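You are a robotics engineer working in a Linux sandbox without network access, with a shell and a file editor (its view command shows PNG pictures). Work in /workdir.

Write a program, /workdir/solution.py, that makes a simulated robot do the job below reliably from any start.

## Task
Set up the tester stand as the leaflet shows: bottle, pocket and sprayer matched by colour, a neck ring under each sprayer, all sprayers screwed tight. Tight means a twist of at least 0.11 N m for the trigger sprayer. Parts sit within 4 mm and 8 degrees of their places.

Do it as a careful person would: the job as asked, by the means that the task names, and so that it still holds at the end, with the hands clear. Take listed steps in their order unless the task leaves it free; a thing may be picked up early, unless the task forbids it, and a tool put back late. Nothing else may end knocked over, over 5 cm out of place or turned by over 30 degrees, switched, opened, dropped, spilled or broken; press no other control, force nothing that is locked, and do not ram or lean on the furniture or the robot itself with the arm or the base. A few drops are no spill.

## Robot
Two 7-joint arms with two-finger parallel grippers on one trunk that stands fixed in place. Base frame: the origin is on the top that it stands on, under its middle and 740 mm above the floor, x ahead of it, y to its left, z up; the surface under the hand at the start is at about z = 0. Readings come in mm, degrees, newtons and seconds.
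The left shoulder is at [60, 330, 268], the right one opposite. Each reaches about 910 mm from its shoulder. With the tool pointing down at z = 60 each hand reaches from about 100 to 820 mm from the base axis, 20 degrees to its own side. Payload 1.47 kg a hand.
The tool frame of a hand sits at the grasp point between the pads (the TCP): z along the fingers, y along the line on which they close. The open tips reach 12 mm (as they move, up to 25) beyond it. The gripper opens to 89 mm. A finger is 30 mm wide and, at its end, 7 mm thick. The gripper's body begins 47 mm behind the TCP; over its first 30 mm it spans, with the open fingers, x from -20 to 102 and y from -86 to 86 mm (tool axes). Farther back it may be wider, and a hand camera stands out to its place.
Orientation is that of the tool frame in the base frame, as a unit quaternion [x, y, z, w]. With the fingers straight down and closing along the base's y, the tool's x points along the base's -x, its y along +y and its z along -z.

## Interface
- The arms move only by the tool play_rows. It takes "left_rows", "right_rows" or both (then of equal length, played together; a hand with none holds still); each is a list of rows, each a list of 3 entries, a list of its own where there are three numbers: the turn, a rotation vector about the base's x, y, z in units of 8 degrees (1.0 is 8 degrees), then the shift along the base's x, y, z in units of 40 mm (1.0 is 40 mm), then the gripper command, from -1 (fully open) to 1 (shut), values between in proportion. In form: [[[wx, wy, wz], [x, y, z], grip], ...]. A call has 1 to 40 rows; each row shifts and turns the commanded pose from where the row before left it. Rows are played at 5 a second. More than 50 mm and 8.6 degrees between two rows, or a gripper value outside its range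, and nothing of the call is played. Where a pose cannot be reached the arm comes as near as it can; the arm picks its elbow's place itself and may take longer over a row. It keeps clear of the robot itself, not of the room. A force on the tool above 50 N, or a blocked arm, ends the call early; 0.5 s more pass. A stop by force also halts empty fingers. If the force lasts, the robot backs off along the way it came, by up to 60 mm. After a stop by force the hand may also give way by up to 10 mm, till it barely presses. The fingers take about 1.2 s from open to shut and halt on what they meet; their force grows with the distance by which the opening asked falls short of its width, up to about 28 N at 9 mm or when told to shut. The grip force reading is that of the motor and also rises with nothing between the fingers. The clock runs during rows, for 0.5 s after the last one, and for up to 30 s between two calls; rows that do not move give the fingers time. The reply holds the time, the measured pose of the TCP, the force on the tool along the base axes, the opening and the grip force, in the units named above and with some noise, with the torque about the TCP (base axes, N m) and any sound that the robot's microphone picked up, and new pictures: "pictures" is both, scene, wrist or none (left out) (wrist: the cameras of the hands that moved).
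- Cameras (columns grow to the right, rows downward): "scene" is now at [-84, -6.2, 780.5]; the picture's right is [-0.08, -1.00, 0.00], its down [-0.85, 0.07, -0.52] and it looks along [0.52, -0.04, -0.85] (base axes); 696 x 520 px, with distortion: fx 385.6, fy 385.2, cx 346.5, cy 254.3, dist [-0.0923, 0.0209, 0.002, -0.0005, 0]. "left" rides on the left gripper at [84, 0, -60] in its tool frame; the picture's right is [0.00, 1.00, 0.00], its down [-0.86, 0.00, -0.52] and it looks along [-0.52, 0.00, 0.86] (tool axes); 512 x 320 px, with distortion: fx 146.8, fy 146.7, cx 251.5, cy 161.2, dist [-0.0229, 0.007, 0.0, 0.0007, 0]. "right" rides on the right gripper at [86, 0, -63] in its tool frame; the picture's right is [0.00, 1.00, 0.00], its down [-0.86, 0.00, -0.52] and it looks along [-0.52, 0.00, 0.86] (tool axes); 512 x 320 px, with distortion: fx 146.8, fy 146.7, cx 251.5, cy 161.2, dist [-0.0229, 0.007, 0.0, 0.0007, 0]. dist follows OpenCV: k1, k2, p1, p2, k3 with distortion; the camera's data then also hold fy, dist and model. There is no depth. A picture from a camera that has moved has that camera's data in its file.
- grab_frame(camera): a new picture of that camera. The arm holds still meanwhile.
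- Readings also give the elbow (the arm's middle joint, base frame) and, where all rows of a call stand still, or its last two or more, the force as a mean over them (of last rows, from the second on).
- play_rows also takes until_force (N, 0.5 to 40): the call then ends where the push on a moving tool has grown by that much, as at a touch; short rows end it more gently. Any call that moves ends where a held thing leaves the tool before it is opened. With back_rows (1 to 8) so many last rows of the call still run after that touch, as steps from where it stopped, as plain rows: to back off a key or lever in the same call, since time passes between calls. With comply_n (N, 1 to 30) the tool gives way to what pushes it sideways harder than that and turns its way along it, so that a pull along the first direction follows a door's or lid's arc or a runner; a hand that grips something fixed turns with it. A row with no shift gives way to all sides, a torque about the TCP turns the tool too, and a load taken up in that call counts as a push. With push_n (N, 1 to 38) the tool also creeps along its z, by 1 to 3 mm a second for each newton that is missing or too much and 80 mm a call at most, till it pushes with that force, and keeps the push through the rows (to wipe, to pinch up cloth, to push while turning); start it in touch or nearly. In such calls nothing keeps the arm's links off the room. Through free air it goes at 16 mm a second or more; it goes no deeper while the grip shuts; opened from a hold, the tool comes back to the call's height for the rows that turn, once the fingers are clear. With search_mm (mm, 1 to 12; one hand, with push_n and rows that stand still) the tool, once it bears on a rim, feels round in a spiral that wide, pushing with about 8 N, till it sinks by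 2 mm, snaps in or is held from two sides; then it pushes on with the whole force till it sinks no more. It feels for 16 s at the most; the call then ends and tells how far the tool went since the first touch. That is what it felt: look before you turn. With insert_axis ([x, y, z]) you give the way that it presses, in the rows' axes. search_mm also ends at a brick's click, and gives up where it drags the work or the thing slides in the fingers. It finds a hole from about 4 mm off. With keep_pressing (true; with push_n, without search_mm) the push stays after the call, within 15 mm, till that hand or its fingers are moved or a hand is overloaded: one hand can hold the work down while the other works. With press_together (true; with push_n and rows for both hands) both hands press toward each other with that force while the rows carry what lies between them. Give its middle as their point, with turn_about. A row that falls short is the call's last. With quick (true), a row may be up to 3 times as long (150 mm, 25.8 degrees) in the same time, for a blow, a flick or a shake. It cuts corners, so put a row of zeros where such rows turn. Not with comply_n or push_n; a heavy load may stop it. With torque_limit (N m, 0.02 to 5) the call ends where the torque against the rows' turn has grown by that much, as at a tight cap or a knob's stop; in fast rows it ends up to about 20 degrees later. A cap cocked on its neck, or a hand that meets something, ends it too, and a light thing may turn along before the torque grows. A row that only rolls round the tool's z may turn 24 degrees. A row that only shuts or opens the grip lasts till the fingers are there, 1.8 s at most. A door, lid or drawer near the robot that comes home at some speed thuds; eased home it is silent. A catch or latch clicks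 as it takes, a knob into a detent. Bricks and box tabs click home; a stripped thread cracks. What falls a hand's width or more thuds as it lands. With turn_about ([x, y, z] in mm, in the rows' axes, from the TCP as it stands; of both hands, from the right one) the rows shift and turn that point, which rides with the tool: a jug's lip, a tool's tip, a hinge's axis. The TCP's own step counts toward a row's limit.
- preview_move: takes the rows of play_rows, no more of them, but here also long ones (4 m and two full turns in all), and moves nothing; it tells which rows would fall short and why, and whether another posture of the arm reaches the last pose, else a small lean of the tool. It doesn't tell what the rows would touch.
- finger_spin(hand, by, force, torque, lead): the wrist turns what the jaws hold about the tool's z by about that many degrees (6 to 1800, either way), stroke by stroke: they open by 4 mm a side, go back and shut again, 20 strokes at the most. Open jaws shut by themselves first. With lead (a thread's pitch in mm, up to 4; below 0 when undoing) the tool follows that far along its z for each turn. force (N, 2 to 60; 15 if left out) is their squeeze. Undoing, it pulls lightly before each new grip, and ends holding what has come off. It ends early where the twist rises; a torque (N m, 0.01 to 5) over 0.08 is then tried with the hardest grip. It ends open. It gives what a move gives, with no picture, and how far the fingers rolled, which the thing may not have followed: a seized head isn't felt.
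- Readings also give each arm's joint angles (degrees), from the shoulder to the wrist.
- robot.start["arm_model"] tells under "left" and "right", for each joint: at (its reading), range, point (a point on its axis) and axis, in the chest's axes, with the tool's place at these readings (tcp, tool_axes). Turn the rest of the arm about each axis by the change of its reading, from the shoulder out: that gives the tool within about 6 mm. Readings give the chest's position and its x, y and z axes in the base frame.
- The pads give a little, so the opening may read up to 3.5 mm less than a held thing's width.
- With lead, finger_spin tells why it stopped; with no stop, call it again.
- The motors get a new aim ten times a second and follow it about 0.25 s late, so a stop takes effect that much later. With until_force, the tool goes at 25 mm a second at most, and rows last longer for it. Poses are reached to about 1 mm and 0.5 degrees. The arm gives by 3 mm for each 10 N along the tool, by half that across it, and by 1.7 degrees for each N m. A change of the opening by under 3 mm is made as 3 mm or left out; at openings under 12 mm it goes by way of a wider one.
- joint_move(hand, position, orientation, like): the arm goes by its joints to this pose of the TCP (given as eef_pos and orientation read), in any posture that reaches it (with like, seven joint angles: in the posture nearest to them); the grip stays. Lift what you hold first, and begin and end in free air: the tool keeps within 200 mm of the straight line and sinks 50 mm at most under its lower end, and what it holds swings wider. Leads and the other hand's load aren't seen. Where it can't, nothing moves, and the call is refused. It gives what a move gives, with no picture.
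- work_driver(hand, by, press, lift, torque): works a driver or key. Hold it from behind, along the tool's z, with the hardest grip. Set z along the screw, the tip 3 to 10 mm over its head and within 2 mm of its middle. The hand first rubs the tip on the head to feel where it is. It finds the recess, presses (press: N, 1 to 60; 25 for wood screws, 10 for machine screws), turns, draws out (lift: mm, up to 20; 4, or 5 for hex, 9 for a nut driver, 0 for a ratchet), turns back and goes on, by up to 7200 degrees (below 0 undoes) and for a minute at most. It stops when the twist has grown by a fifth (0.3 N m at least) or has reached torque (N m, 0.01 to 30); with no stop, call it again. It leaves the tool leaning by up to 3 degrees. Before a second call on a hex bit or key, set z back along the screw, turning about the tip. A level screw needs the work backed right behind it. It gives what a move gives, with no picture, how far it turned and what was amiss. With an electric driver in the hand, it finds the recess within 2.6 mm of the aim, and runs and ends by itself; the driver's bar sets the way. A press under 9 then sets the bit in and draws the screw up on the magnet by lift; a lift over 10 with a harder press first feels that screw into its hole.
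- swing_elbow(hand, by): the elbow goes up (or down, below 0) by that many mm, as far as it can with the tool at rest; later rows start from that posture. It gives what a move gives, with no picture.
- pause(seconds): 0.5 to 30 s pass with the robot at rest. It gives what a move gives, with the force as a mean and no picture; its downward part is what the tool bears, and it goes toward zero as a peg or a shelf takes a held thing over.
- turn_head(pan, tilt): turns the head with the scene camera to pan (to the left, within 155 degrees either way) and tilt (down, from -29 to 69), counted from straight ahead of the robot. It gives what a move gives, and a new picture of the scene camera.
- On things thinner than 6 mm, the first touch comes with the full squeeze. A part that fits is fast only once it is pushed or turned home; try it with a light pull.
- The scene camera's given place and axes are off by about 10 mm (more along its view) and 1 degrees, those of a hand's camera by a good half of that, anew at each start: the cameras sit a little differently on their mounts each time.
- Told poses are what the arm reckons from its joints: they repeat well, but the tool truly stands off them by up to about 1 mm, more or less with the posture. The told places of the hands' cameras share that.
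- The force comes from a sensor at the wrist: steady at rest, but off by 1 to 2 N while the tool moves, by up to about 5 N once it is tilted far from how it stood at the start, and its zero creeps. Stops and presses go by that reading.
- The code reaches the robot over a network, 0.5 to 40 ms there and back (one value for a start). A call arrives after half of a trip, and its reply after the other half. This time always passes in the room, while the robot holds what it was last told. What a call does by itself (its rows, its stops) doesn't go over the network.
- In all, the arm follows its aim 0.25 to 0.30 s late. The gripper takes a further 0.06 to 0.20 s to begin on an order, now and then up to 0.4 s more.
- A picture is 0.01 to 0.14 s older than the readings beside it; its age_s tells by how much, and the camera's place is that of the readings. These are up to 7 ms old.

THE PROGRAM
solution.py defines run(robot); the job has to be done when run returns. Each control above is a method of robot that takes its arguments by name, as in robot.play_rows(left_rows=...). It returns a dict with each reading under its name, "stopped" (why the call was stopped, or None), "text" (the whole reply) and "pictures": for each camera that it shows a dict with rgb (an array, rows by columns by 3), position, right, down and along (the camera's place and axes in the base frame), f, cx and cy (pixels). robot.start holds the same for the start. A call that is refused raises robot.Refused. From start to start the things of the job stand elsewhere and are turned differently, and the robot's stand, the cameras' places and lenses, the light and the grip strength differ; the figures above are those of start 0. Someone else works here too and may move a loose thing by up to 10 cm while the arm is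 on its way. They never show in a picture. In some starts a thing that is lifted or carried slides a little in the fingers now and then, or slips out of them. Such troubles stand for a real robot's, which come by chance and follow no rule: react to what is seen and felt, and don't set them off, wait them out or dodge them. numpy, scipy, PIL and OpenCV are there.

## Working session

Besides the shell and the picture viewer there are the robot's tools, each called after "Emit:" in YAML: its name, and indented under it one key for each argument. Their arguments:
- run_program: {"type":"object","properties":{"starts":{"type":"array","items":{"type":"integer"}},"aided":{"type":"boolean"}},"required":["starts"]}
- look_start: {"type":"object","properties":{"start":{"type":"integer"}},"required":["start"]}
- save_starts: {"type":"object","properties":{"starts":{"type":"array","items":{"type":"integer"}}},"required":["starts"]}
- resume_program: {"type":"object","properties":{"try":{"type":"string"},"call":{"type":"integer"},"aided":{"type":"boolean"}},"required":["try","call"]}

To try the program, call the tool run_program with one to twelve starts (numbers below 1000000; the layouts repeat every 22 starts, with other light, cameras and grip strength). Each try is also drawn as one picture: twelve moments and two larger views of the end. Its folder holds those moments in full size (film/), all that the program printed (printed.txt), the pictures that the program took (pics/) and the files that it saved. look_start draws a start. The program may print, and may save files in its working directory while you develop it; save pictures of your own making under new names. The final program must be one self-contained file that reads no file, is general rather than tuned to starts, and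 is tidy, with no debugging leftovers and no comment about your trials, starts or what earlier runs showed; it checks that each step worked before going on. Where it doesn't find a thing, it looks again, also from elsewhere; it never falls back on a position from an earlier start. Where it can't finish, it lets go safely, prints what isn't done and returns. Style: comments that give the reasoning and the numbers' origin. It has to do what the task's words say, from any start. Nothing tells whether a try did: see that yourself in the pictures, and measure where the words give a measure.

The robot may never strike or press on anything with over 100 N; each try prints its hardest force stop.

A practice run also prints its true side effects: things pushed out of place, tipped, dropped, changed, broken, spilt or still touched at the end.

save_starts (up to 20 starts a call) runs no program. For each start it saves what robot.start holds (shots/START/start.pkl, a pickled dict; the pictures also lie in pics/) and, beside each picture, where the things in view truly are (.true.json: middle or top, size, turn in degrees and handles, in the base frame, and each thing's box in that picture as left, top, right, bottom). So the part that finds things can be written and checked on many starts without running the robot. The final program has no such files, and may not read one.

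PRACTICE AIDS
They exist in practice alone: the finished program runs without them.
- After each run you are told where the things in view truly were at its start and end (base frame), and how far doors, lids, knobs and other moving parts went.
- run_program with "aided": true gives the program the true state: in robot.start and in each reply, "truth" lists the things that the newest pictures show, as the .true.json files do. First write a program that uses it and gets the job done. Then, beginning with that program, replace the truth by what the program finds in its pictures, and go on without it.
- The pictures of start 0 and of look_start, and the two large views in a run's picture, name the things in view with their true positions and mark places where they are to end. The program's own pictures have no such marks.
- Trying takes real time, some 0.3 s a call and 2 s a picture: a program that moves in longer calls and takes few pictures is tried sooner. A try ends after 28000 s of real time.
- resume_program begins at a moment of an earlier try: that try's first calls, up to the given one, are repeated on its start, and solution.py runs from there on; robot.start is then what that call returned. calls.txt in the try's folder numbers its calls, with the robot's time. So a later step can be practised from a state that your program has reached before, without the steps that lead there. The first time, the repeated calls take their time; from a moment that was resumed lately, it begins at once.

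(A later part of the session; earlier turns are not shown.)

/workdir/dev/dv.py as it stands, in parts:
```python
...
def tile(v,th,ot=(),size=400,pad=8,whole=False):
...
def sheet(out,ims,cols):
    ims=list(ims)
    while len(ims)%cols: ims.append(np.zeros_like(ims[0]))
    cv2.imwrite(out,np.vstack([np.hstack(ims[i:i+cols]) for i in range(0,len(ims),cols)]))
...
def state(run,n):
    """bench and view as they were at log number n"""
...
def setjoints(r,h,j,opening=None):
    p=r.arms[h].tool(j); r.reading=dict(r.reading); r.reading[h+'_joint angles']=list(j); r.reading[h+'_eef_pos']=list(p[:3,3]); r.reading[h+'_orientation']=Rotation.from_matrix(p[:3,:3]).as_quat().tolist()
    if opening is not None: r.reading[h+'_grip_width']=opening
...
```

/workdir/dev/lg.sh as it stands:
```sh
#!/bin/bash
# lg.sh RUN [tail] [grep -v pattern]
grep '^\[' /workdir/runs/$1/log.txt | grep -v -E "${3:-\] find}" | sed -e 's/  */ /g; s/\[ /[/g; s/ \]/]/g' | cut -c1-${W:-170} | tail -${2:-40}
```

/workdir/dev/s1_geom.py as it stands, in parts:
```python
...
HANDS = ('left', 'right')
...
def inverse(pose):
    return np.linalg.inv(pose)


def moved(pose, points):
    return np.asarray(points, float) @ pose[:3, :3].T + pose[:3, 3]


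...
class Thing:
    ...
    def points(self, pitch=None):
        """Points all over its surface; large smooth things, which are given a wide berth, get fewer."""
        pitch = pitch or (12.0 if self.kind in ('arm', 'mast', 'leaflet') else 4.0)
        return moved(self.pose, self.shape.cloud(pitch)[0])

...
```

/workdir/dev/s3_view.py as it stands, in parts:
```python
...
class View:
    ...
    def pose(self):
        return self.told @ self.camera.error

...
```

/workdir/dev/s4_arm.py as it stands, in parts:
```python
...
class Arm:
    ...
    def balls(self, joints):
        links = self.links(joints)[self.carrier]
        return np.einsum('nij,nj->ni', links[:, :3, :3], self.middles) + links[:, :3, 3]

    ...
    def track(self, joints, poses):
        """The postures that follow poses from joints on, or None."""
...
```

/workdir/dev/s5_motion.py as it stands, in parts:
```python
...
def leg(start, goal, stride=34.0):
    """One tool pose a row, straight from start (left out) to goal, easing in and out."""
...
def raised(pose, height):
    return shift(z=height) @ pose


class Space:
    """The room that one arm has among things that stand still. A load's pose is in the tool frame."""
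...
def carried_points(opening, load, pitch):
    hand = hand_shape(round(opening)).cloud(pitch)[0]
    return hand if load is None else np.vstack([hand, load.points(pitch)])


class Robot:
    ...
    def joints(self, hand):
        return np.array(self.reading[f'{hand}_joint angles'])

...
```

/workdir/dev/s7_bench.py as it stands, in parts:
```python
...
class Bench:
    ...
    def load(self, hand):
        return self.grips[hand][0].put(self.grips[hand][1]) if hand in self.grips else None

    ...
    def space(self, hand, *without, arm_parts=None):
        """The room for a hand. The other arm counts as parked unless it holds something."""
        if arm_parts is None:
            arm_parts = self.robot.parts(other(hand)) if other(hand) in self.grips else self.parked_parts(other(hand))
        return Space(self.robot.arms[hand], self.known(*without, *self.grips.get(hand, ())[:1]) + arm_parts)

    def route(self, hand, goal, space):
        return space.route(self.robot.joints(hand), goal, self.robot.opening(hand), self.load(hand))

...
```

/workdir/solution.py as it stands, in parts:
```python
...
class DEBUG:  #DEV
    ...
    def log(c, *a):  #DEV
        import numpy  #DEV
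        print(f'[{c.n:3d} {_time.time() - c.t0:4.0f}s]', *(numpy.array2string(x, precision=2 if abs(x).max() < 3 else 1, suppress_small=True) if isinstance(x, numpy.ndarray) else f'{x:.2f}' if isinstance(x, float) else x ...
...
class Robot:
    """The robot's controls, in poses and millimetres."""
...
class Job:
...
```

```bash
cd /workdir/dev; W=220 ./lg.sh 018_start7 200 | grep -n -A22 'pick red sprayer' | head -60
```

```text
88:[42 717s] pick red sprayer right [429. -440.6 176.3] tilt 0 48 0.00
89-[43 721s] see red sprayer [0.39 0.9 -0.] 0.81 off [-0.9 0.3 -0.5]
90-[43 728s] gripped red sprayer 26.00 [0.4 -0.1 0.] [0.42 0.09 -0.35]
91-[44 739s] held red sprayer [0.8 -0.1 6.3] [0.04 0.32 0.04] 0.71 3 off [-4.5 -0.1 5.9] off [-3.6 -0.1 -0.5]
92-[44 739s] line up red bottle [-0.57 -0.18 0.] 0.68 miss 6.55 off [-0.4 0.7 -0.3]
93-[45 742s] held red sprayer [0.34 -0.23 -0.13] [0.1 0.09 0.06] 0.72 1 off [-4. -0. -0.3] off [-3.6 0.2 -0.2]
94-[45 742s] line up red bottle [-0.45 -0.05 0.] 0.68 miss 0.62 off [-0.3 0.9 -0.3]
95-[45 751s] lowered [0.4 0.1 -4.5] [0.2 -0.4 -0.3]
96-[45 759s] lowered [0.5 0.6 4.8] [0.3 -0.3 0.4]
97-[45 766s] pressed [0.5 1.7 4.8] [-0.6 -1.1 8.4] [-0.1 0.14 0.01] side [-14.2 -4.8 0.] 0.00 0
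98-[45 777s] lowered [-0.65 0.32 0.03] [-0.3 -0.6 0.8]
99-[45 783s] engaged [340.1 8.5 163.5] -3.88 -0.03
100-[45 790s] stroke 100.39 [1.1 -0.4 59.] [2.2 0.7 2.8] 0.00 152.90 26.00 
101-[45 808s] stroke 280.39 [0.9 0.9 53.6] [2.2 -1.9 5.1] 0.01 154.20 26.00 
102-[45 827s] stroke 460.71 [0.6 0.6 54.5] [1.9 -0.9 3.3] -0.01 153.90 26.00 
103-[45 845s] stroke 640.71 [1.7 0.4 53.1] [1.4 -0.3 4.6] 0.00 153.90 26.00 
104-[45 864s] stroke 820.87 [0.7 0.4 54.4] [1.5 -0.1 3.8] 0.01 153.70 26.00 
105-[45 884s] stroke 1001.12 [1. -0.7 53.7] [1.9 -0.1 3.4] -0.01 154.20 26.00 
106-[45 896s] stroke 1049.68 [1. 0.6 53.8] [0.5 -1. 3.9] -0.02 22.80 26.00 
107-[45 896s] tighten 1049.68 0.01 26.44
108-[45 898s] tighten 1056.80 0.05 19.32
109-[45 900s] tighten 1063.86 0.10 12.26
110-[45 902s] tighten 1066.05 0.11 10.07
```

```bash
cd /workdir/dev; W=220 ./lg.sh 018_start7 200 | sed -n 111,118p; ls ../runs/018_start7 | head -80 | tr '\n' ' '; cat dv.py
```

```text
[45 910s] tighten 1068.81 0.12 7.31
[45 918s] tighten 1071.10 0.15 5.02
[45 925s] tighten 1073.62 0.17 2.49
[46 929s] placed red sprayer [0.6 0.03 -0.] [0.03 0.14 0.43] 0.81 off [-1.7 0.2 -0.4] t 809.90
[46 934s] pick green sprayer right [517.2 -159.8 30.6] tilt 27 16.20 3.58
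[47 941s] see green sprayer [-1.86 0.71 0.04] 0.78 off [-1.9 0.7 -1.]
[47 947s] gripped green sprayer 3.70 [0.2 -0.3 -0.6] [0.53 0.15 -0.84]
[47 950s] way out [(254, [0.0, 0.0]), (1713, [-20.0, -35.0]), (1892, [-35.0, -20.0])]
calls.txt film film.png log.txt pics printed.txt snap000_scene_.pkl snap001_left_.pkl snap002_left_.pkl snap003_left_.pkl snap004_left_.pkl snap005_left_.pkl snap006_right_.pkl snap007_right_.pkl snap008_right_.pkl snap009_right_.pkl snap010_right_.pkl snap011_right_.pkl snap012_right_.pkl snap013_left_.pkl snap014_left_.pkl snap015_left_pick.pkl snap016_left_place.pkl snap017_left_check.pkl snap018_left_pick.pkl snap019_left_place.pkl snap020_left_check.pkl snap021_left_pick.pkl snap022_left_place.pkl snap023_left_check.pkl snap024_left_pick.pkl snap025_left_place.pkl snap026_left_check.pkl snap027_right_pick.pkl snap028_right_place.pkl snap029_right_check.pkl snap030_right_pick.pkl snap031_right_place.pkl snap032_right_check.pkl snap033_right_pick.pkl snap034_right_place.pkl snap035_right_check.pkl snap036_right_pick.pkl snap037_right_place.pkl snap038_right_check.pkl snap039_right_pick.pkl snap040_right_place.pkl snap041_right_check.pkl snap042_right_pick.pkl snap043_right_place.pkl snap044_right_place.pkl snap045_right_check.pkl snap046_right_pick.pkl snap047_left_over.pkl snap048_left_place.pkl snap049_left_check.pkl snap050_right_pick.pkl snap051_right_place.pkl snap052_right_check.pkl snap053_right_pick.pkl snap054_left_over.pkl snap055_left_place.pkl snap056_left_check.pkl snap057_left_pick.pkl snap058_left_place.pkl snap059_left_check.pkl solution.py # dev helpers for the final modules
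from s9_job import *
from s2_shapes import *
import pickle,glob,time,re
np.set_printoptions(precision=1,suppress=True,linewidth=160)
class Ctl:
    class Refused(Exception): pass
def load(run,pat='snap*'):
    st=int(re.search(r'start(\d+)',run).group(1))
    c=Ctl(); c.start=pickle.load(open(f'/workdir/shots/{st%22}/start.pkl','rb')); r=Robot(c); V=[]
    for f in sorted(glob.glob(f'/workdir/runs/{run}/{pat}')):
        d=pickle.load(open(f,'rb')); r.reading=d['last']; n=f.split('/')[-1][:-4].split('_')
        v=View(d['pic'],r.cameras[n[1]],r.parts(*HANDS)); v.cam=n[1]; v.tag=n[2]; v.n=int(n[0][4:]); v.l=d['last']; V.append(v)
    return r,V
def truth(st):
    import json
    return json.load(open(f'/workdir/shots/{st%22}/pics/000_scene.true.json'))['things']
def tile(v,th,ot=(),size=400,pad=8,whole=False):
    ot=list(ot); o=[v.outline(t,ot+th[:i]+th[i+1:]) for i,t in enumerate(th)]
    uv=np.vstack([a[1] for a in o]); nr=np.vstack([a[2] for a in o]); ex=np.vstack([a[3] for a in o])
    off,w=v.find_edges(uv,nr,ex,1.5) if len(uv) else (np.zeros(0),np.zeros(0))
    box=uv if len(uv)>3 else np.clip(v.project(th[0].points()),0,v.size)
    c=(box.min(0)+box.max(0))/2; h=(box.max(0)-box.min(0)).max()/2+pad; H=size
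    if whole: c=v.size/2; h=v.size[0]/2; H=int(size*320/512)
    k=size/2/h*(1 if v.size[0]>600 else -1); m=np.array([size,H])/2
    im=cv2.warpAffine(np.clip(v.image[:,:,::-1]*190,0,255).astype(np.uint8),np.array([[k,0,m[0]-k*c[0]],[0,k,m[1]-k*c[1]]]),(size,H),flags=cv2.INTER_CUBIC)
    for p,g in zip(m+k*(uv-c),(w>0.4)&(np.abs(off)<0.9)): cv2.circle(im,(int(p[0]*16),int(p[1]*16)),12 if abs(k)<3 else 18,(255,0,255) if g else (255,255,0),-1,cv2.LINE_AA,4)
    cv2.putText(im,f'{getattr(v,"n","")} {th[0].name}',(3,12),0,0.4,(0,0,255),1)
    return im
def sheet(out,ims,cols):
    ims=list(ims)
    while len(ims)%cols: ims.append(np.zeros_like(ims[0]))
    cv2.imwrite(out,np.vstack([np.hstack(ims[i:i+cols]) for i in range(0,len(ims),cols)]))
def err(c): return np.r_[c.error[:3,3],rotvec(c.error)*10]
def state(run,n):
    """bench and view as they were at log number n"""
    f=glob.glob(f'/workdir/runs/{run}/snap{n-1:03d}*')[0]; d=pickle.load(open(f,'rb')); st=int(re.search(r'start(\d+)',run).group(1))
    c=Ctl(); c.start=pickle.load(open(f'/workdir/shots/{st%22}/start.pkl','rb')); r=Robot(c); r.reading=d['last']; b=Bench(r); s=d['state']
    for t,p in zip(b.things,s['poses']): t.pose=p
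    for k,e in s['cams'].items(): r.cameras[k].error=e
    b.grips={h:(b.things[i],g) for h,(i,g) in s['grips'].items()}; b.fixed={b.things[i] for i in s['fixed']}
    r.asked={h:r.opening(h) for h in HANDS}
    cam=f.split('/')[-1].split('_')[1]; v=View(d['pic'],r.cameras[cam],r.parts(*HANDS)); v.n=n; v.cam=cam; DEBUG.truth=d['truth']
    return r,b,v
def setjoints(r,h,j,opening=None):
    p=r.arms[h].tool(j); r.reading=dict(r.reading); r.reading[h+'_joint angles']=list(j); r.reading[h+'_eef_pos']=list(p[:3,3]); r.reading[h+'_orientation']=Rotation.from_matrix(p[:3,:3]).as_quat().tolist()
    if opening is not None: r.reading[h+'_grip_width']=opening
def why(sp,P,op,margin,load=None,tag=''):
    arm=sp.arm
    if P is None: print('  ',tag,'track fails'); return False
    for k,q in enumerate(P):
        if sp.admits([q],op,margin,load): continue
        balls,radii,pose=arm.balls(q),arm.radii,arm.tool(q); column,lower=slice(len(COLUMN)),slice(-len(LOWER_ARM),None)
        hand=moved(pose,carried_points(op,load,4.)); near=np.vstack([np.c_[hand,np.full(len(hand),3.)],np.c_[balls[lower],radii[lower]]])
        g=[sp.gap(balls[i:i+1],radii[i]) for i in range(column.stop,len(balls))]; d,i=sp.tree.query(hand)
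        print('  ',tag,f'{k}/{len(P)}',q,'column %.0f arm %.0f (ball %d) hand %.1f at'%((cdist(near[:,:3],balls[column])-near[:,3:]-radii[column]).min(),min(g),np.argmin(g)+column.stop,d.min()),sp.tree.data[i[d.argmin()]],'zmin %.0f xmax %.0f'%(hand[:,2].min(),hand[:,0].max())); return False
    return True
def whyroute(sp,j,goal,op,load=None):
    arm=sp.arm; start=arm.tool(j); print('goal',goal[:3,3],arm.posture(goal),sp.fits(goal,op,3,load))
    hang=max(-(carried_points(op,load,10.)@p[2,:3]).min() for p in (start,goal))
    for height in OVERHEAD+hang+np.array([0,40,80,120,170]):
        first,last=(p if p[2,3]>=height else arm.drawn_in(raised(p,height-p[2,3])) for p in (start,goal))
        over=arm.posture(last); print(' h %.0f'%height,over,sp.fits(first,op,15,load),sp.fits(last,op,15,load))
        if over is None: continue
        why(sp,arm.track(over,leg(last,goal)),op,3,load,'down'); T=arm.track(j,leg(start,first)); why(sp,T,op,1,load,'up')
        if T: why(sp,np.linspace(T[-1],over,2+int(np.abs((over-T[-1])/SWING_STEP).max())),op,15,load,'swing')
```

```bash
cd /workdir/dev; export OMP_NUM_THREADS=1; python - <<'E'
import pickle,glob
for run in ('018_start7','018_start3'):
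  print(run)
  for f in sorted(glob.glob(f'/workdir/runs/{run}/snap*'))[38:]:
    d=pickle.load(open(f,'rb'))
    t=[t for t in d['truth'] if 'sprayer' in t['name'] and t['centre'][2]>110 and t['centre'][2]<170]
    print(f.split('/')[-1][4:-4],[(x['name'][:3],round(x.get('yaw',x.get('turn',0))),round(x['tilt'])) for x in t])
print(t[0])
E
tail -30 ../runs/018_start7/printed.txt | cut -c1-250
```

```text
018_start7
038_right_check []
039_right_pick []
040_right_place []
041_right_check [('tri', -90, 0)]
042_right_pick [('tri', -90, 0)]
043_right_place [('tri', -90, 0)]
044_right_place [('tri', -90, 0)]
045_right_check [('tri', -87, 0), ('tri', -90, 0)]
046_right_pick [('tri', -87, 0), ('tri', -90, 0)]
047_left_over [('tri', -87, 0), ('tri', -90, 0)]
048_left_place [('tri', -87, 0), ('tri', -90, 0)]
049_left_check [('tri', -89, 0), ('tri', -87, 0), ('tri', -90, 0)]
050_right_pick [('tri', -89, 0), ('tri', -87, 0), ('tri', -90, 0)]
051_right_place [('tri', -89, 0), ('tri', -87, 0), ('tri', -90, 0)]
052_right_check [('tri', -85, 0), ('tri', -89, 0), ('tri', -87, 0), ('tri', -90, 0)]
053_right_pick [('tri', -85, 0), ('tri', -89, 0), ('tri', -87, 0), ('tri', -90, 0)]
054_left_over [('tri', -85, 0), ('tri', -89, 0), ('tri', -63, 0), ('tri', -90, 0)]
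055_left_place [('tri', -85, 0), ('tri', -89, 0), ('tri', -63, 0), ('tri', -90, 0)]
056_left_check [('tri', -85, 0), ('tri', -89, 0), ('tri', -63, 0), ('tri', -90, 0)]
057_left_pick [('tri', -85, 0), ('tri', -89, 0), ('tri', -63, 0), ('tri', -90, 0)]
058_left_place [('tri', -85, 0), ('tri', -89, 0), ('tri', -63, 0), ('tri', -90, 0)]
059_left_check [('tri', -85, 0), ('tri', -89, 0), ('tri', -63, 0), ('tri', -90, 0)]
018_start3
038_right_pick []
039_right_place []
040_right_check []
041_right_pick []
042_right_place []
043_right_check []
044_right_pick []
045_right_place []
046_right_check [('tri', -92, 0)]
047_right_pick [('tri', -92, 0)]
048_scene_trouble [('tri', -92, 0)]
049_scene_trouble [('tri', -92, 0)]
050_scene_trouble [('tri', -92, 0)]
051_scene_trouble [('tri', -92, 0)]
052_scene_trouble [('tri', -92, 0)]
053_scene_trouble [('tri', -92, 0)]
054_scene_trouble [('tri', -92, 0)]
055_right_pick [('tri', -92, 0)]
056_right_pick [('tri', -92, 0)]
057_right_place [('tri', -92, 0)]
058_right_place [('tri', -92, 0)]
059_right_check [('tri', -89, 0), ('tri', -92, 0)]
060_right_pick [('tri', -89, 0), ('tri', -92, 0)]
061_right_seek [('tri', -89, 0), ('tri', -92, 0)]
062_right_seek [('tri', -89, 0), ('tri', -92, 0)]
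063_right_seek [('tri', -89, 0), ('tri', -92, 0)]
064_right_pick [('tri', -89, 0), ('tri', -92, 0)]
065_right_place [('tri', -89, 0), ('tri', -92, 0)]
066_right_check [('tri', -90, 0), ('tri', -89, 0), ('tri', -92, 0)]
067_right_seek [('tri', -90, 0), ('tri', -89, 0), ('tri', -92, 0)]
068_right_seek [('tri', -90, 0), ('tri', -89, 0), ('tri', -92, 0)]
069_right_seek [('tri', -90, 0), ('tri', -89, 0), ('tri', -92, 0)]
070_right_pick [('tri', -90, 0), ('tri', -89, 0), ('tri', -92, 0)]
071_left_over [('tri', -90, 0), ('tri', -89, 0), ('tri', -92, 0)]
072_left_place [('tri', -90, 0), ('tri', -89, 0), ('tri', -92, 0)]
073_left_check [('tri', -90, 0), ('tri', -89, 0), ('tri', -88, 0), ('tri', -92, 0)]
074_right_pick [('tri', -90, 0), ('tri', -89, 0), ('tri', -88, 0), ('tri', -92, 0)]
075_left_over [('tri', -90, 0), ('tri', -89, 0), ('tri', -49, 0), ('tri', -92, 0)]
076_left_place [('tri', -90, 0), ('tri', -89, 0), ('tri', -49, 0), ('tri', -92, 0)]
077_left_check [('tri', -90, 0), ('tri', -89, 0), ('tri', -49, 0), ('tri', -92, 0)]
078_left_pick [('tri', -90, 0), ('tri', -89, 0), ('tri', -49, 0), ('tri', -92, 0)]
079_left_place [('tri', -90, 0), ('tri', -89, 0), ('tri', -49, 0), ('tri', -92, 0)]
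080_left_check [('tri', -90, 0), ('tri', -89, 0), ('tri', -49, 0), ('tri', -92, 0)]
{'name': 'trigger sprayer', 'centre': [450.0, 8.0, 158.0], 'size': [31.0, 78.0, 163.0], 'yaw': -90.0, 'tilt': 0, 'foot_top_z': [76.0, 239.0]}
```

View /workdir/runs/018_start7/film.png

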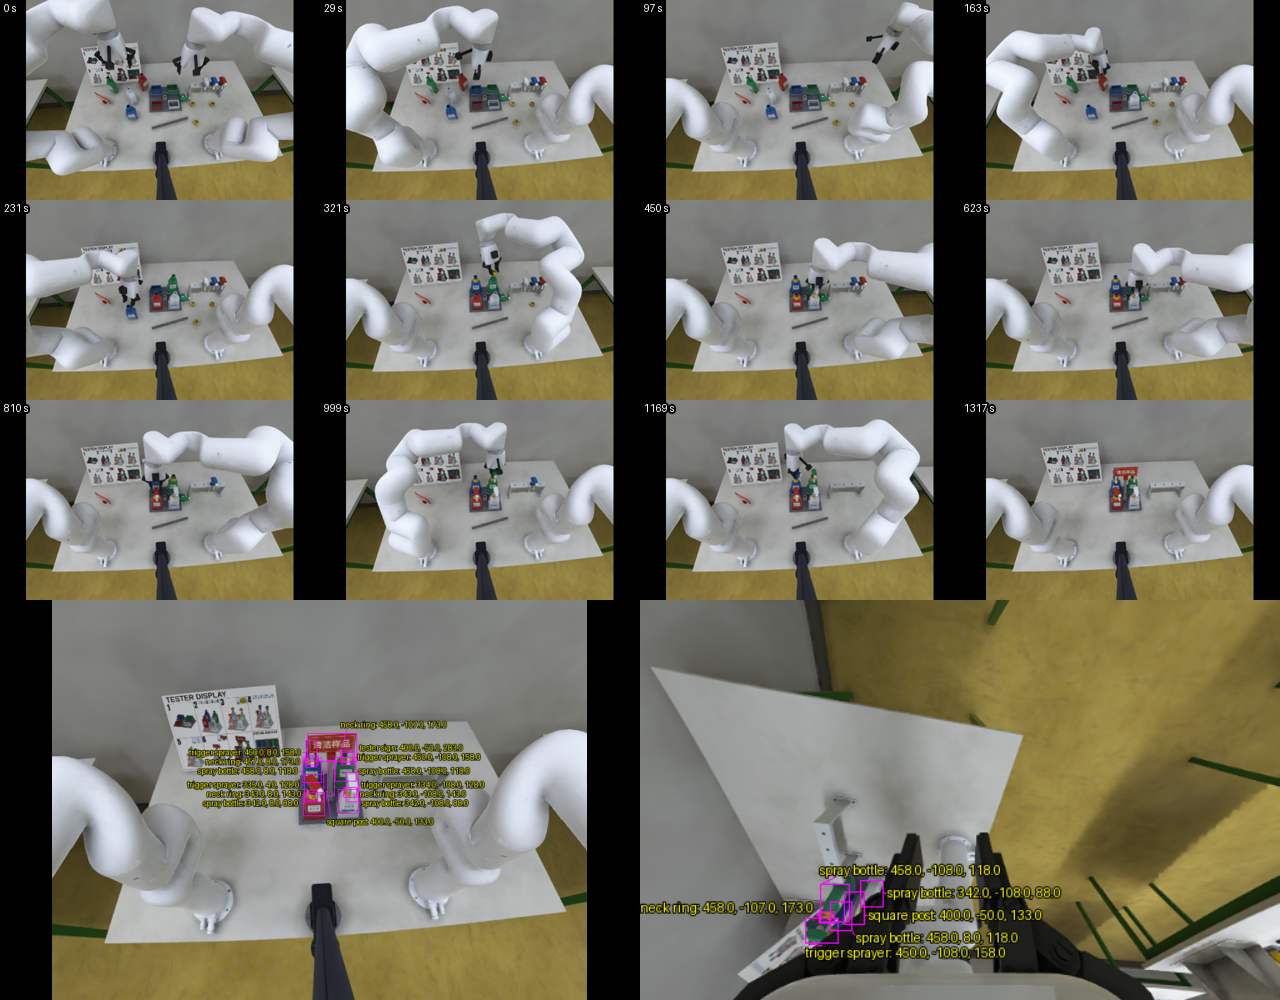

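```bash
cd /workdir/dev; W=220 ./lg.sh 018_start7 14; W=220 ./lg.sh 018_start3 16 | head -8; head -3 ../runs/018_start7/calls.txt | cut -c1-300; grep -n grab_frame ../runs/018_start7/calls.txt | tail -8 | cut -c1-100
```

```text
[54 1465s] hand over post [260. 47.4 228.2]
[55 1485s] held post [-0.23 -0.19 -0.21] [0.47 0.07 0.] 0.57 17 off [-0.6 -0.9 -0.5] off [-0.4 -0.9 -0.2]
[55 1493s] gripped post 16.10 [-0.2 0.2 -0.5] [0.17 0.3 -0.25]
[56 1513s] held post [-0.32 0.3 -0.31] [-0.13 0. 0.02] 0.78 1 off [-0. -0.3 -1.4] off [-0.3 0.1 -1.1]
[56 1513s] line up stand [-0.26 -0.07 -0.05] 0.80 miss 1.30 
[56 1523s] lowered [-0.07 0.27 -1.08] [-0.7 0.1 2.7]
[57 1526s] placed post [-0.49 -0.16 -0.01] [0.07 0.13 -0.21] 0.71 off [-0.8 -0. -0.] t 1276.10
[57 1527s] pick sign left [408.2 394.9 81.6] tilt 0 26.60 0.00
[58 1532s] see sign [0.38 1.01 -0.] 0.91 off [-0.4 -0. -0.5]
[58 1537s] gripped sign 4.80 [-0.5 -0.3 -0.6] [0.69 -0.13 0.1]
[59 1546s] held sign [-0.58 0.07 -0.39] [0.03 -0.45 0.11] 0.77 1 off [-0.3 -0.4 0.4] off [-0.3 -0.1 0.8]
[59 1546s] line up post [-0.18 -0.04 -0.] 0.59 miss 1.68 off [-0.9 -0.1 -0.]
[59 1554s] lowered [0.16 -0.5 0.2] [-0.2 -0.4 -0.2]
[60 1557s] placed sign [-0.22 -0.3 -0.02] [-0.02 -0.05 0.12] 0.89 off [-0.6 -0.5 -0.5] t 1309.80
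[77 1878s] pressed [0.2 -0.6 34.7] [-1.2 1. 8.] [0.1 0.16 0.] side [17.4 -18.9 0.] 0.01 0
[77 1888s] lowered [0.3 -0.2 35.] [-1.3 0.8 0.8]
[77 1893s] pressed [0.2 -0.6 35.] [-0.2 1.1 7.9] [0.2 0.18 -0.01] side [-16.5 -8.4 0.] 0.00 0
[77 1903s] lowered [0.6 0.4 34.9] [-1.3 0.9 0.7]
[77 1908s] pressed [1. -0.1 35.] [-1. 1. 8.5] [0.2 0.15 -0.] side [10.4 -4.8 0.] -0.01 0
[77 1919s] lowered [0.41 -0.32 -0.83] [-1.4 1.5 0.5]
[78 1922s] placed post [-0.22 -0.12 0.] [-0.01 -0.01 -0.13] 0.73 off [0.3 -0.6 0.] t 1607.90
[78 1922s] pick sign left [201. 298.7 83.4] tilt 55 26.60 3.67
1 1.4 s play_rows
2 3.1 s play_rows
3 5.5 s joint_move
695:695 1203.3 s grab_frame
699:699 1209.6 s grab_frame
711:711 1235.4 s grab_frame
724:724 1262.7 s grab_frame
734:734 1276.1 s grab_frame
738:738 1282.0 s grab_frame
747:747 1298.5 s grab_frame
756:756 1309.8 s grab_frame
```

```bash
cd /workdir/dev; cat s4_arm.py
```

```text
from s1_geom import *  #DEV

# ---------------------------------------------------------------- the robot's build

WIDE = 88.8             # the gripper's full opening
LENS = np.array([85.0, 0.0, -61.0])     # the hand camera's place and line of sight in the tool frame
SIGHT = unit([-0.52, 0.0, 0.86])

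# Balls that enclose the right arm (the left is its mirror image): the last joint that moves each, its
# middle with all joints at zero and counted from the arm's foot, and its radius. They are sized on the
# arm's outline in the pictures. The lower arm and the hand can swing against the column.
COLUMN = ([(0, (0, 0, 0), 70)] + [(0, (0, 0, z), 55) for z in (55, 100, 145)] + [(0, (0, 20, 200), 60)]
          + [(0, (0, y, 268), 62) for y in (0, 60)] + [(1, (0, y, 335), 58) for y in (0, 50)])
UPPER_ARM = ([(1, (0, 0, z), 56) for z in (390, 440)] + [(2, (15, y, 495), 58) for y in (-25, 25)]
             + [(2, (52, y, 560), 62) for y in (-55, 0, 55)] + [(3, (5, y, 625), 58) for y in (-30, 30)])
LOWER_ARM = ([(3, (-25, 0, z), 52) for z in (685, 735, 785)]
             + [(4, (-25, y, z), 52) for y in (-35, 35) for z in (845, 902)]
             + [(5, (-65, 0, 902), 52), (5, (-101, 0, 902), 52), (5, (-101, 0, 950), 50), (6, (-101, 0, 995), 48)])
BALLS = COLUMN + UPPER_ARM + LOWER_ARM
# The head camera's mast: its foot, its bracket, the pole that leans back and the head.
MAST = Thing('mast', Shape(('robot', rod(112, 0, 60)), ('robot', block(180, 60, 45, 105, -35)),
                           ('robot', solid(oblong(44, 40, 100), oblong(44, 40, 700, -120))),
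                           ('robot', block(150, 130, 680, 860, -95))), shift())


def tip_depth(opening):
    """How far the fingertips stand beyond the TCP: they swing on links 55 mm long."""
    return math.sqrt(55 ** 2 - (opening / 2 - 8.9) ** 2) - 30


@functools.lru_cache(None)
def hand_shape(opening):
    """The gripper at a whole number of mm of opening, with its camera and the camera's bracket."""
    tip, pad = tip_depth(opening), opening / 2
    parts = [solid(rounded(76, 84, 36, -150, 2), rounded(70, 108, 26, -95, 2), rounded(42, 90, 12, -47, 2))]
    for side in (1, -1):
        parts.append(solid(*(oblong(a, outer - inner, tip - back, 0, side * (pad + (inner + outer) / 2))
                             for a, inner, outer, back in ((34, 30 - pad, 42, 84), (34, 6, 42, 62), (34, 0, 26, 42),
                                                           (30, 0, 12, 34), (30, 0, 11, 9), (28, 0, 7, 0)))))
    parts += [block(36, 36, -82, -44, 86), slab([(30, -150), (55, -150), (100, -82), (75, -82)], 20)]
    return Shape(*(('robot', rings) for rings in parts))


@functools.lru_cache(None)
def ball_shape(radius):
    return Shape(('robot', ball(radius)))


class Arm:
    """Kinematics from the robot's own arm model."""

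    def __init__(self, hand, start):
        model, chest = start['arm_model'][hand], np.array(start['chest position'])
        self.hand, self.side = hand, 1 if hand == 'left' else -1
        self.reference, self.limits = np.array(model['at']), np.array(model['range'])
        self.points, self.axes = model['point'] + chest, unit(model['axis'])
        self.foot = self.points[0] * (1, 1, 0)
        self.tcp = shift(*(model['tcp'] + chest)) @ turn(Rotation.from_matrix(
            np.transpose(model['tool_axes'])).as_rotvec(degrees=True))
        zero = inverse(self.links(np.zeros(7)))
        self.carrier = np.array([link for link, _, _ in BALLS])
        self.middles = np.array([moved(zero[link], self.foot + (x, -self.side * y, z)) for link, (x, y, z), _ in BALLS])
        self.radii = np.array([radius for _, _, radius in BALLS], float)
        # Parked, the arm points outward with its hand 400 mm up and its last joint in mid range.
        self.parked = np.array([-80.0, -12.0, 0.0, 97.0, 0.0, 95.0, 0.0])

    def links(self, joints):
        """How each link has moved from the posture in which the model was given."""
        steps = np.tile(np.eye(4), (7, 1, 1))
        steps[:, :3, :3] = Rotation.from_rotvec(self.axes * np.radians(joints - self.reference)[:, None]).as_matrix()
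        steps[:, :3, 3] = self.points - np.einsum('nij,nj->ni', steps[:, :3, :3], self.points)
        return np.array(list(itertools.accumulate(steps, np.matmul)))

    def tool(self, joints):
        return self.links(joints)[6] @ self.tcp

    def balls(self, joints):
        links = self.links(joints)[self.carrier]
        return np.einsum('nij,nj->ni', links[:, :3, :3], self.middles) + links[:, :3, 3]

    def slack(self, joints):
        """Above 0 where all joints keep 5 degrees from their limits and the elbow 15 from straight (23 degrees)."""
        return min(np.min(np.ptp(self.limits, axis=1) / 2 - np.abs(joints - self.limits.mean(1))) - 5, joints[3] - 38)

    def solve(self, joints, pose, least_slack=0.0, free=np.ones(7), rounds=6):
        """Joints near these that reach pose, or None. Like the robot in its rows, it moves the joints least."""
        for _ in range(rounds):
            links = self.links(joints)
            tool = links[6] @ self.tcp
            spin = pose[:3, :3] @ tool[:3, :3].T
            # 200 mm count as much as one radian.
            error = np.r_[(pose[:3, 3] - tool[:3, 3]) / 200, (spin - spin.T)[(2, 0, 1), (1, 2, 0)] / 2]
            if error @ error < 1e-5 and np.trace(spin) > 2:
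                return joints if self.slack(joints) > least_slack else None
            axes = np.einsum('nij,nj->ni', links[:, :3, :3], self.axes)
            points = np.einsum('nij,nj->ni', links[:, :3, :3], self.points) + links[:, :3, 3]
            rates = np.c_[np.cross(axes, tool[:3, 3] - points) / 200, axes] * free[:, None]
            change = np.degrees(rates @ np.linalg.solve(rates.T @ rates + 1e-4 * np.eye(6), error))
            joints = wrap(joints + change * min(1, 25 / max(np.abs(change).max(), 1e-9)))
        return None

    def to_wrist(self, pose):
        """From the shoulder, 268 mm up, to the wrist, 247 mm behind the TCP."""
        return moved(pose, (0, 0, -247)) - self.foot - 268 * Z

    def drawn_in(self, pose):
        """The pose shifted level toward the shoulder, as far as is needed to reach it with ease."""
        x, y, z = self.to_wrist(pose)
        excess = math.hypot(x, y) - math.sqrt(max(700 ** 2 - z ** 2, 0))
        return shift(*unit((-x, -y, 0)) * max(excess, 0)) @ pose

    def posture(self, pose):
        """The joints that reach pose with the elbow straight up, or None."""
        x, y, z = self.to_wrist(pose)
        if math.hypot(x, y, z) > 730:
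            return None
        joints = np.array([math.degrees(math.atan2(y, x)) * self.axes[0, 2], 10, 0, 100, 0, 70, 0])
        joints[6] = heading(inverse(self.tool(joints)) @ pose) * -self.side
        return self.solve(joints, pose, free=np.array([1, 1, 0, 1, 1, 1, 1]), rounds=25)

    def track(self, joints, poses):
        """The postures that follow poses from joints on, or None."""
        postures = [joints]
        for pose in poses:
            postures.append(self.solve(postures[-1], pose, min(self.slack(joints) - 1, 0)))
            if postures[-1] is None:
                return None
        return postures

    def parts(self, joints, tool, opening, swell=0):
        """The arm, thicker by swell all round, and its hand as things."""
        return [Thing('hand', hand_shape(round(opening)), tool),
                *(Thing('arm', ball_shape(radius + swell), shift(*middle))
                  for middle, radius in zip(self.balls(joints), self.radii))]
```

```bash
cd /workdir/dev; sed -n 699,712p ../runs/018_start7/calls.txt; grep -E '^\[ 5[34] ' ../runs/018_start7/log.txt | cut -c1-200;  grep -E '^\[ 7[456] ' ../runs/018_start3/log.txt | cut -c1-200 | head; python - <<'E'
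from dv import *
ims=[]
for run,ns in (('018_start7',(54,55)),('018_start3',(75,76))):
  for n in ns:
    r,b,v=state(run,n)
    ims.append(tile(v,[b.sprayers['red'],b.post],size=640,whole=True))
    print(run,n,[(h,r.pose(h)[:3,3],r.joints(h)) for h in HANDS])
sheet('../v/a.png',ims,2)
E
```

```text
699 1209.6 s grab_frame
700 1211.4 s play_rows
701 1212.5 s play_rows
702 1215.5 s play_rows
703 1217.2 s play_rows
704 1220.9 s play_rows
705 1223.4 s play_rows
706 1226.3 s play_rows
707 1229.9 s joint_move
708 1231.6 s play_rows
709 1233.8 s joint_move
710 1235.4 s play_rows
711 1235.4 s grab_frame
712 1237.6 s play_rows
[ 53 1447s] placed blue sprayer [-0.06  0.62  0.01] [-0.02  0.06 -0.59] 0.79 off [-1.5 -0.2  0.1] t 1203.30
[ 53 1448s] pick post right [212.2 -64.5  32. ] tilt 25 38 1.67
[ 54 1453s]   see post [-0.62  0.38 -0.  ] 0.60 off [ 0.7  2.5 -0. ]
[ 54 1459s]   gripped post 16.10 [1.  0.1 0.8] [-0.68  0.95 -0.34]
[ 54 1461s]   way out [(0, [0.0, 0.0]), (20, [-40.0, 0.0]), (20, [-35.0, -20.0])]
[ 54 1465s] hand over post [260.   47.4 228.2]
[ 74 1787s] placed red sprayer [-1.84 -0.53 -0.02] [ 0.08 -0.34 -0.87] 0.80 off [-2.1 -0.8 -0.4] t 1468.50
[ 74 1789s] pick post right [ 228.  -101.3   32. ] tilt 25 38 1.67
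[ 75 1800s]   see post [ 0.22  1.59 -0.  ] 0.65 off [ 0.4  2.9 -0. ]
[ 75 1805s]   gripped post 15.90 [-0.4  1.1 -0.1] [0.54 1.04 0.09]
[ 75 1806s]   way out [(0, [0.0, 0.0]), (20, [-40.0, 0.0]), (20, [-35.0, -20.0])]
[ 75 1809s] hand over post [260.   47.8 228.8]
[ 76 1825s]   held post [-0.24  0.37 -0.07] [-0.95  0.05  0.01] 0.61 1 off [ 0.3 -1.5 -0.1] off [-0.1 -1.3  0.1]
[ 76 1831s]   gripped post 15.90 [-1.8 -0.7 -0.5] [ 0.2   0.21 -0.34]
018_start7 54 [('left', array([129.7, 723.6, 426. ]), array([-80. , -12.3,   0. ,  97.3,   0.1,  95. ,   0. ])), ('right', array([205.8, -31. , 104.1]), array([ 65.9,   1.9,   5.8, 135.8, -13.7,  64.8, -21.9]))]
018_start7 55 [('left', array([260.9, 250.9, 250.4]), array([-44.4, -25.3,   1.6, 160.5,  49.1, 108.7,  32.5])), ('right', array([260.4,  47.1, 229. ]), array([ 56.3, -25. ,   1.5, 152.5,  46.9,  27.1, 110.4]))]
018_start3 75 [('left', array([129.7, 724.7, 425.6]), array([-80.9, -12.1,   0.8,  97.1,   0.1,  94.9,  -0.1])), ('right', array([220.6, -68.1, 104.5]), array([ 64.8,  -3.3,   2.9, 142. , -15.2,  63.2, -24.8]))]
018_start3 76 [('left', array([261. , 249.9, 248.3]), array([-43.9, -24.5,   1.3, 160.7,  49.1, 108.5,  31.9])), ('right', array([260.2,  47.4, 229.6]), array([ 57.5, -25. ,   0.4, 152.5,  45.3,  26.9, 111.8]))]
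```

View /workdir/v/a.png

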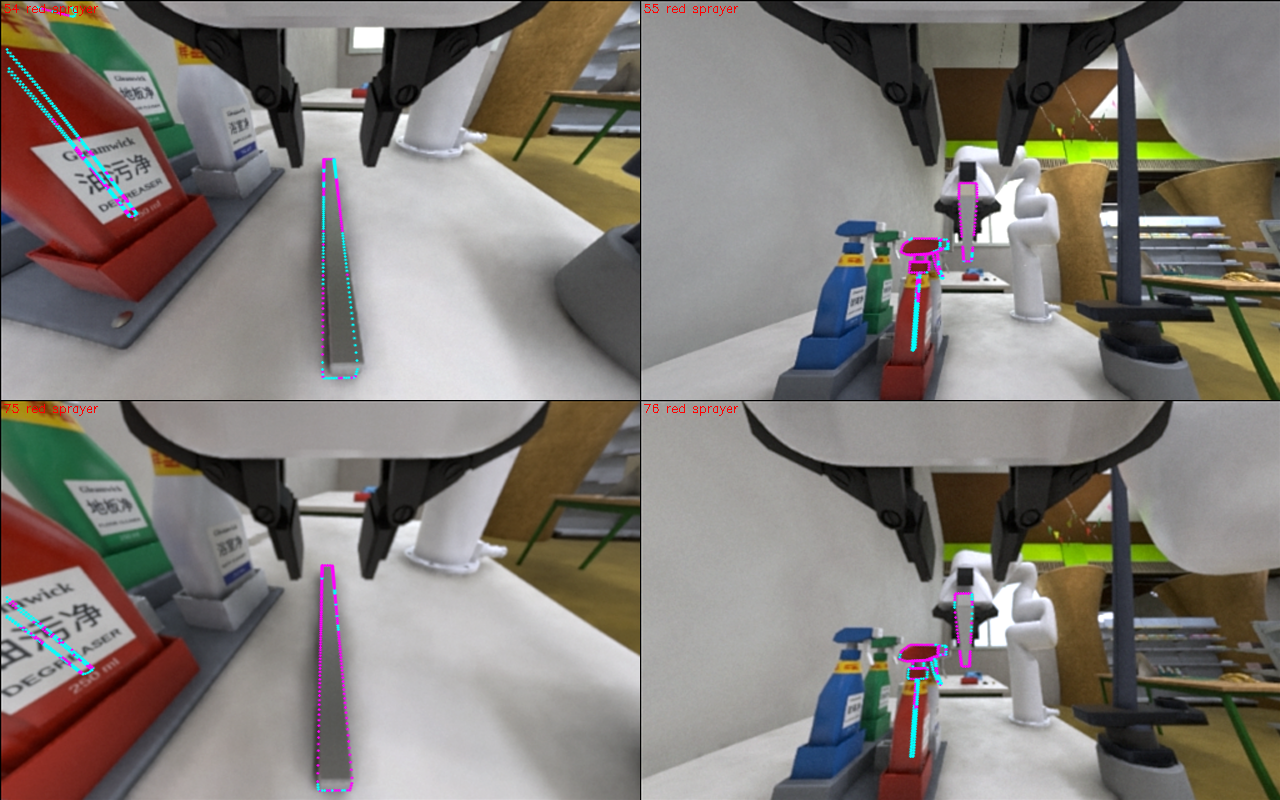

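```bash
cd /workdir/dev; export OMP_NUM_THREADS=1; python - <<'E'
from dv import *
for run,n in (('018_start7',54),('018_start3',75)):
    r2,b2,_=state(run,n+1); give=r2.pose('right'); grip=b2.grips['right'][1]; ready=r2.pose('left'); 
    r,b,v=state(run,n); b.post.pose=b.post.pose
    red=Space(r.arms['right'],[b.sprayers['red']]); arm=r.arms['right']
    tool=b.post.pose@inverse(grip); j=arm.track(r.joints('right'),leg(r.pose('right'),tool))
    def rep(tag,P,op,load,arm=arm):
        best=[]
        for q in P:
            pose=arm.tool(q); h=moved(pose,carried_points(op,None,4.)); d=red.tree.query(h)[0]
            l=red.tree.query(moved(pose,load.points(4.)))[0].min() if load else 999
            a=red.tree.query(arm.balls(q))[0]-arm.radii
            best.append((d.min(),l,a.min(),a.argmin(),carried_points(op,None,4.)[d.argmin()]))
        k=np.argmin([x[0] for x in best]); k2=np.argmin([x[2] for x in best])
        print(tag,'hand %.0f'%best[k][0],best[k][4],'load %.0f'%min(x[1] for x in best),'arm %.0f ball %d'%best[k2][2:4],arm.tool(P[-1])[:3,3])
    rep('in',j,38,None)
    setjoints(r,'right',arm.track(j[-1],[raised(tool,10)])[-1],16); b.grips['right']=(b.post,grip); load=b.load('right')
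    way=b.route('right',give,b.space('right'))
    P=arm.track(r.joints('right'),leg(r.pose('right'),way.rise@r.pose('right'),8)); rep('rise',P,16,load)
    q=P[-1]
    for s in way.swings: rep('swing',np.linspace(q,s,30),16,load); print('   ',q,s); q=s
    rep('down',arm.track(q,leg(arm.tool(q),give,8)),16,load)
    setjoints(r,'right',r2.joints('right'),16); r.reading['left_grip_width']=40
    way=b.route('left',ready,b.space('left')); al=r.arms['left']; q=r.joints('left')
    for s in way.swings: rep('L swing',np.linspace(q,s,30),40,None,al); q=s
    rep('L down',al.track(q,leg(al.tool(q),ready,8)),40,None,al)
E
```

```text
in hand 39 [ -5.7  61.  -41.6] load 999 arm 50 ball 28 [212.  -64.1  31.5]
rise hand 42 [  3.8  52.  -95. ] load 86 arm 49 ball 28 [211.9 -64.2 271.8]
swing hand 55 [ 14.7 -17.7  19. ] load 26 arm 148 ball 28 [260.4  47.1 271.8]
    [ 65.1 -15.9   4.8 125.3 -11.7  91.9 -30.6] [ 56.  -29.1   0.  149.2  38.2  33.4 118.8]
down hand 26 [ 16.2 -28.4 -13.8] load 26 arm 108 ball 28 [260.4  47.1 229. ]
L swing hand 218 [14.  27.  23.9] load 999 arm 278 ball 6 [260.6 250.7 277. ]
L down hand 212 [-10.5  27.   23.9] load 999 arm 278 ball 6 [260.9 250.9 250.4]
in hand 33 [ 17.   61.  -56.3] load 999 arm 36 ball 27 [ 227.9 -101.8   32.4]
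rise hand 43 [  18.5   50.3 -102.3] load 78 arm 37 ball 27 [ 227.9 -101.9  272.1]
swing hand 55 [ 14.7 -17.7  19. ] load 26 arm 148 ball 28 [260.2  47.4 272.1]
    [ 64.  -21.7   1.9 130.6 -13.9  91.6 -34.5] [ 56.2 -29.1   0.  149.   37.4  33.3 119.7]
down hand 27 [ 16.2 -28.4 -13.8] load 26 arm 108 ball 28 [260.2  47.4 229.6]
L swing hand 218 [14.  27.  23.9] load 999 arm 278 ball 6 [260.7 249.7 277.6]
L down hand 212 [-10.5  27.   23.9] load 999 arm 278 ball 6 [261.  249.9 248.3]
```

```bash
cd /workdir/dev; cat build.py; python build.py resume 018_start7 54; cat >> ../solution.py <<'E'

_call = Robot.call
def _watched(self, control, **a):
    reply = _call(self, control, **a)
    if control in ('play_rows', 'joint_move'):
        t = self.controls.grab_frame(camera='scene')
        DEBUG.log('watch', control, self.pose('right')[:3, 3], self.joints('right'), self.pose('left')[:3, 3], [x['yaw'] for x in t['truth'] if 'sprayer' in x['name']])
        DEBUG.k = getattr(DEBUG, 'k', 0) + 1
        if DEBUG.k > 14: raise SystemExit
    return reply
Robot.call = _watched
Job.finish = lambda self: None
E
```

```text
# usage: build.py [final | resume RUN N] -> ../solution.py   (N: log number, i.e. snap N-1)
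import sys,re,os,glob,pickle,base64,numpy as np
os.chdir(os.path.dirname(os.path.abspath(__file__)))
a=sys.argv[1:]; final=a[:1]==['final']; out=[]
for m in sorted(f for f in os.listdir('.') if re.match(r's\d\w?_.*\.py',f)):
    L=[l for l in open(m).read().split('\n') if not (l.endswith('#DEV') and (final or re.match(r'from s\d',l)))]
    t='\n'.join(L).strip('\n')
    if t: out.append(t)
text='\n\n\n'.join(out)+'\n'
if a[:1]==['resume']:
    run,n=a[1],int(a[2]); d=pickle.load(open(glob.glob(f'../runs/{run}/snap{n-1:03d}*')[0],'rb')); s=d['state']; s['n']=n
    if 'start' not in s:
        st=pickle.load(open(f"../shots/{int(run.split('start')[1])%22}/start.pkl",'rb')); s['start']={k:st[k] for k in('arm_model','chest position')}
        s['asked']={h:d['last'][h+'_grip_width']-12*(h in s['grips']) for h in('left','right')}; s['rest']=np.eye(4); s['grasp']=(np.eye(4),d['last']['right_grip_width'],0,True)
    def plain(x): return x.tolist() if isinstance(x,(np.ndarray,np.generic)) else {k:plain(v) for k,v in x.items()} if isinstance(x,dict) else [plain(v) for v in x] if isinstance(x,(list,tuple)) else x
    text+=f"\nDEBUG.saved = {base64.b64encode(pickle.dumps(plain(s)))!r}\n"
    calls=[l.split() for l in open(f'../runs/{run}/calls.txt')]
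    print('resume at call',[c[0] for c in calls if c[-1]=='grab_frame' and abs(float(c[1])-d['last']['time'])<0.11])
open('../solution.py','w').write(text); print(text.count('\n'),'lines')
resume at call ['699']
1991 lines
```

Emit:
resume_program:
  try: "018_start7"
  call: 699
  aided: true

```text
start 7: the program ran to its end; ended at 1245 s after 32 calls; force stops 0; side effects: ts post is still touched; picture: runs/019_start7/film.png
truly, at the start (base frame, mm): spray bottle middle [273.0, 175.0, 80.0], turned 95.0 degrees; neck ring middle [347.0, -247.0, 9.0], turned -93.0 degrees; spray bottle middle [509.0, 337.0, 80.0], turned 62.0 degrees; neck ring middle [207.0, -244.0, 9.0], turned -62.0 degrees; spray bottle middle [519.0, 103.0, 80.0], turned 139.0 degrees; neck ring middle [335.0, -392.0, 9.0], turned 170.0 degrees; spray bottle middle [402.0, 183.0, 80.0], turned 41.0 degrees; neck ring middle [153.0, -459.0, 9.0], turned 49.0 degrees; square post middle [212.0, -72.0, 8.0], turned -82.0 degrees; tester sign middle [409.0, 396.0, 45.0], turned -122.0 degrees; trigger sprayer middle [422.0, -380.0, 96.0], turned -90.0 degrees; trigger sprayer middle [452.0, -179.0, 20.0], turned -90.0 degrees; trigger sprayer middle [422.0, -440.0, 96.0], turned -90.0 degrees; trigger sprayer middle [422.0, -320.0, 96.0], turned -90.0 degrees
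truly, at the end (base frame, mm): spray bottle middle [458.0, 8.0, 118.0], turned 87.0 degrees; neck ring middle [457.0, 8.0, 173.0], turned -89.0 degrees; spray bottle middle [458.0, -108.0, 118.0], turned 87.0 degrees; neck ring middle [458.0, -107.0, 173.0], turned -34.0 degrees; spray bottle middle [342.0, 8.0, 88.0], turned 91.0 degrees; neck ring middle [342.0, 9.0, 143.0], turned -26.0 degrees; spray bottle middle [342.0, -108.0, 88.0], turned 87.0 degrees; neck ring middle [343.0, -108.0, 143.0], turned 152.0 degrees; square post middle [261.0, 59.0, 207.0], turned 91.0 degrees; tester sign middle [409.0, 396.0, 45.0], turned -122.0 degrees; trigger sprayer middle [450.0, 8.0, 158.0], turned -85.0 degrees; trigger sprayer middle [450.0, -108.0, 158.0], turned -89.0 degrees; trigger sprayer middle [335.0, 4.0, 128.0], turned -56.0 degrees; trigger sprayer middle [334.0, -108.0, 128.0], turned -90.0 degrees
```

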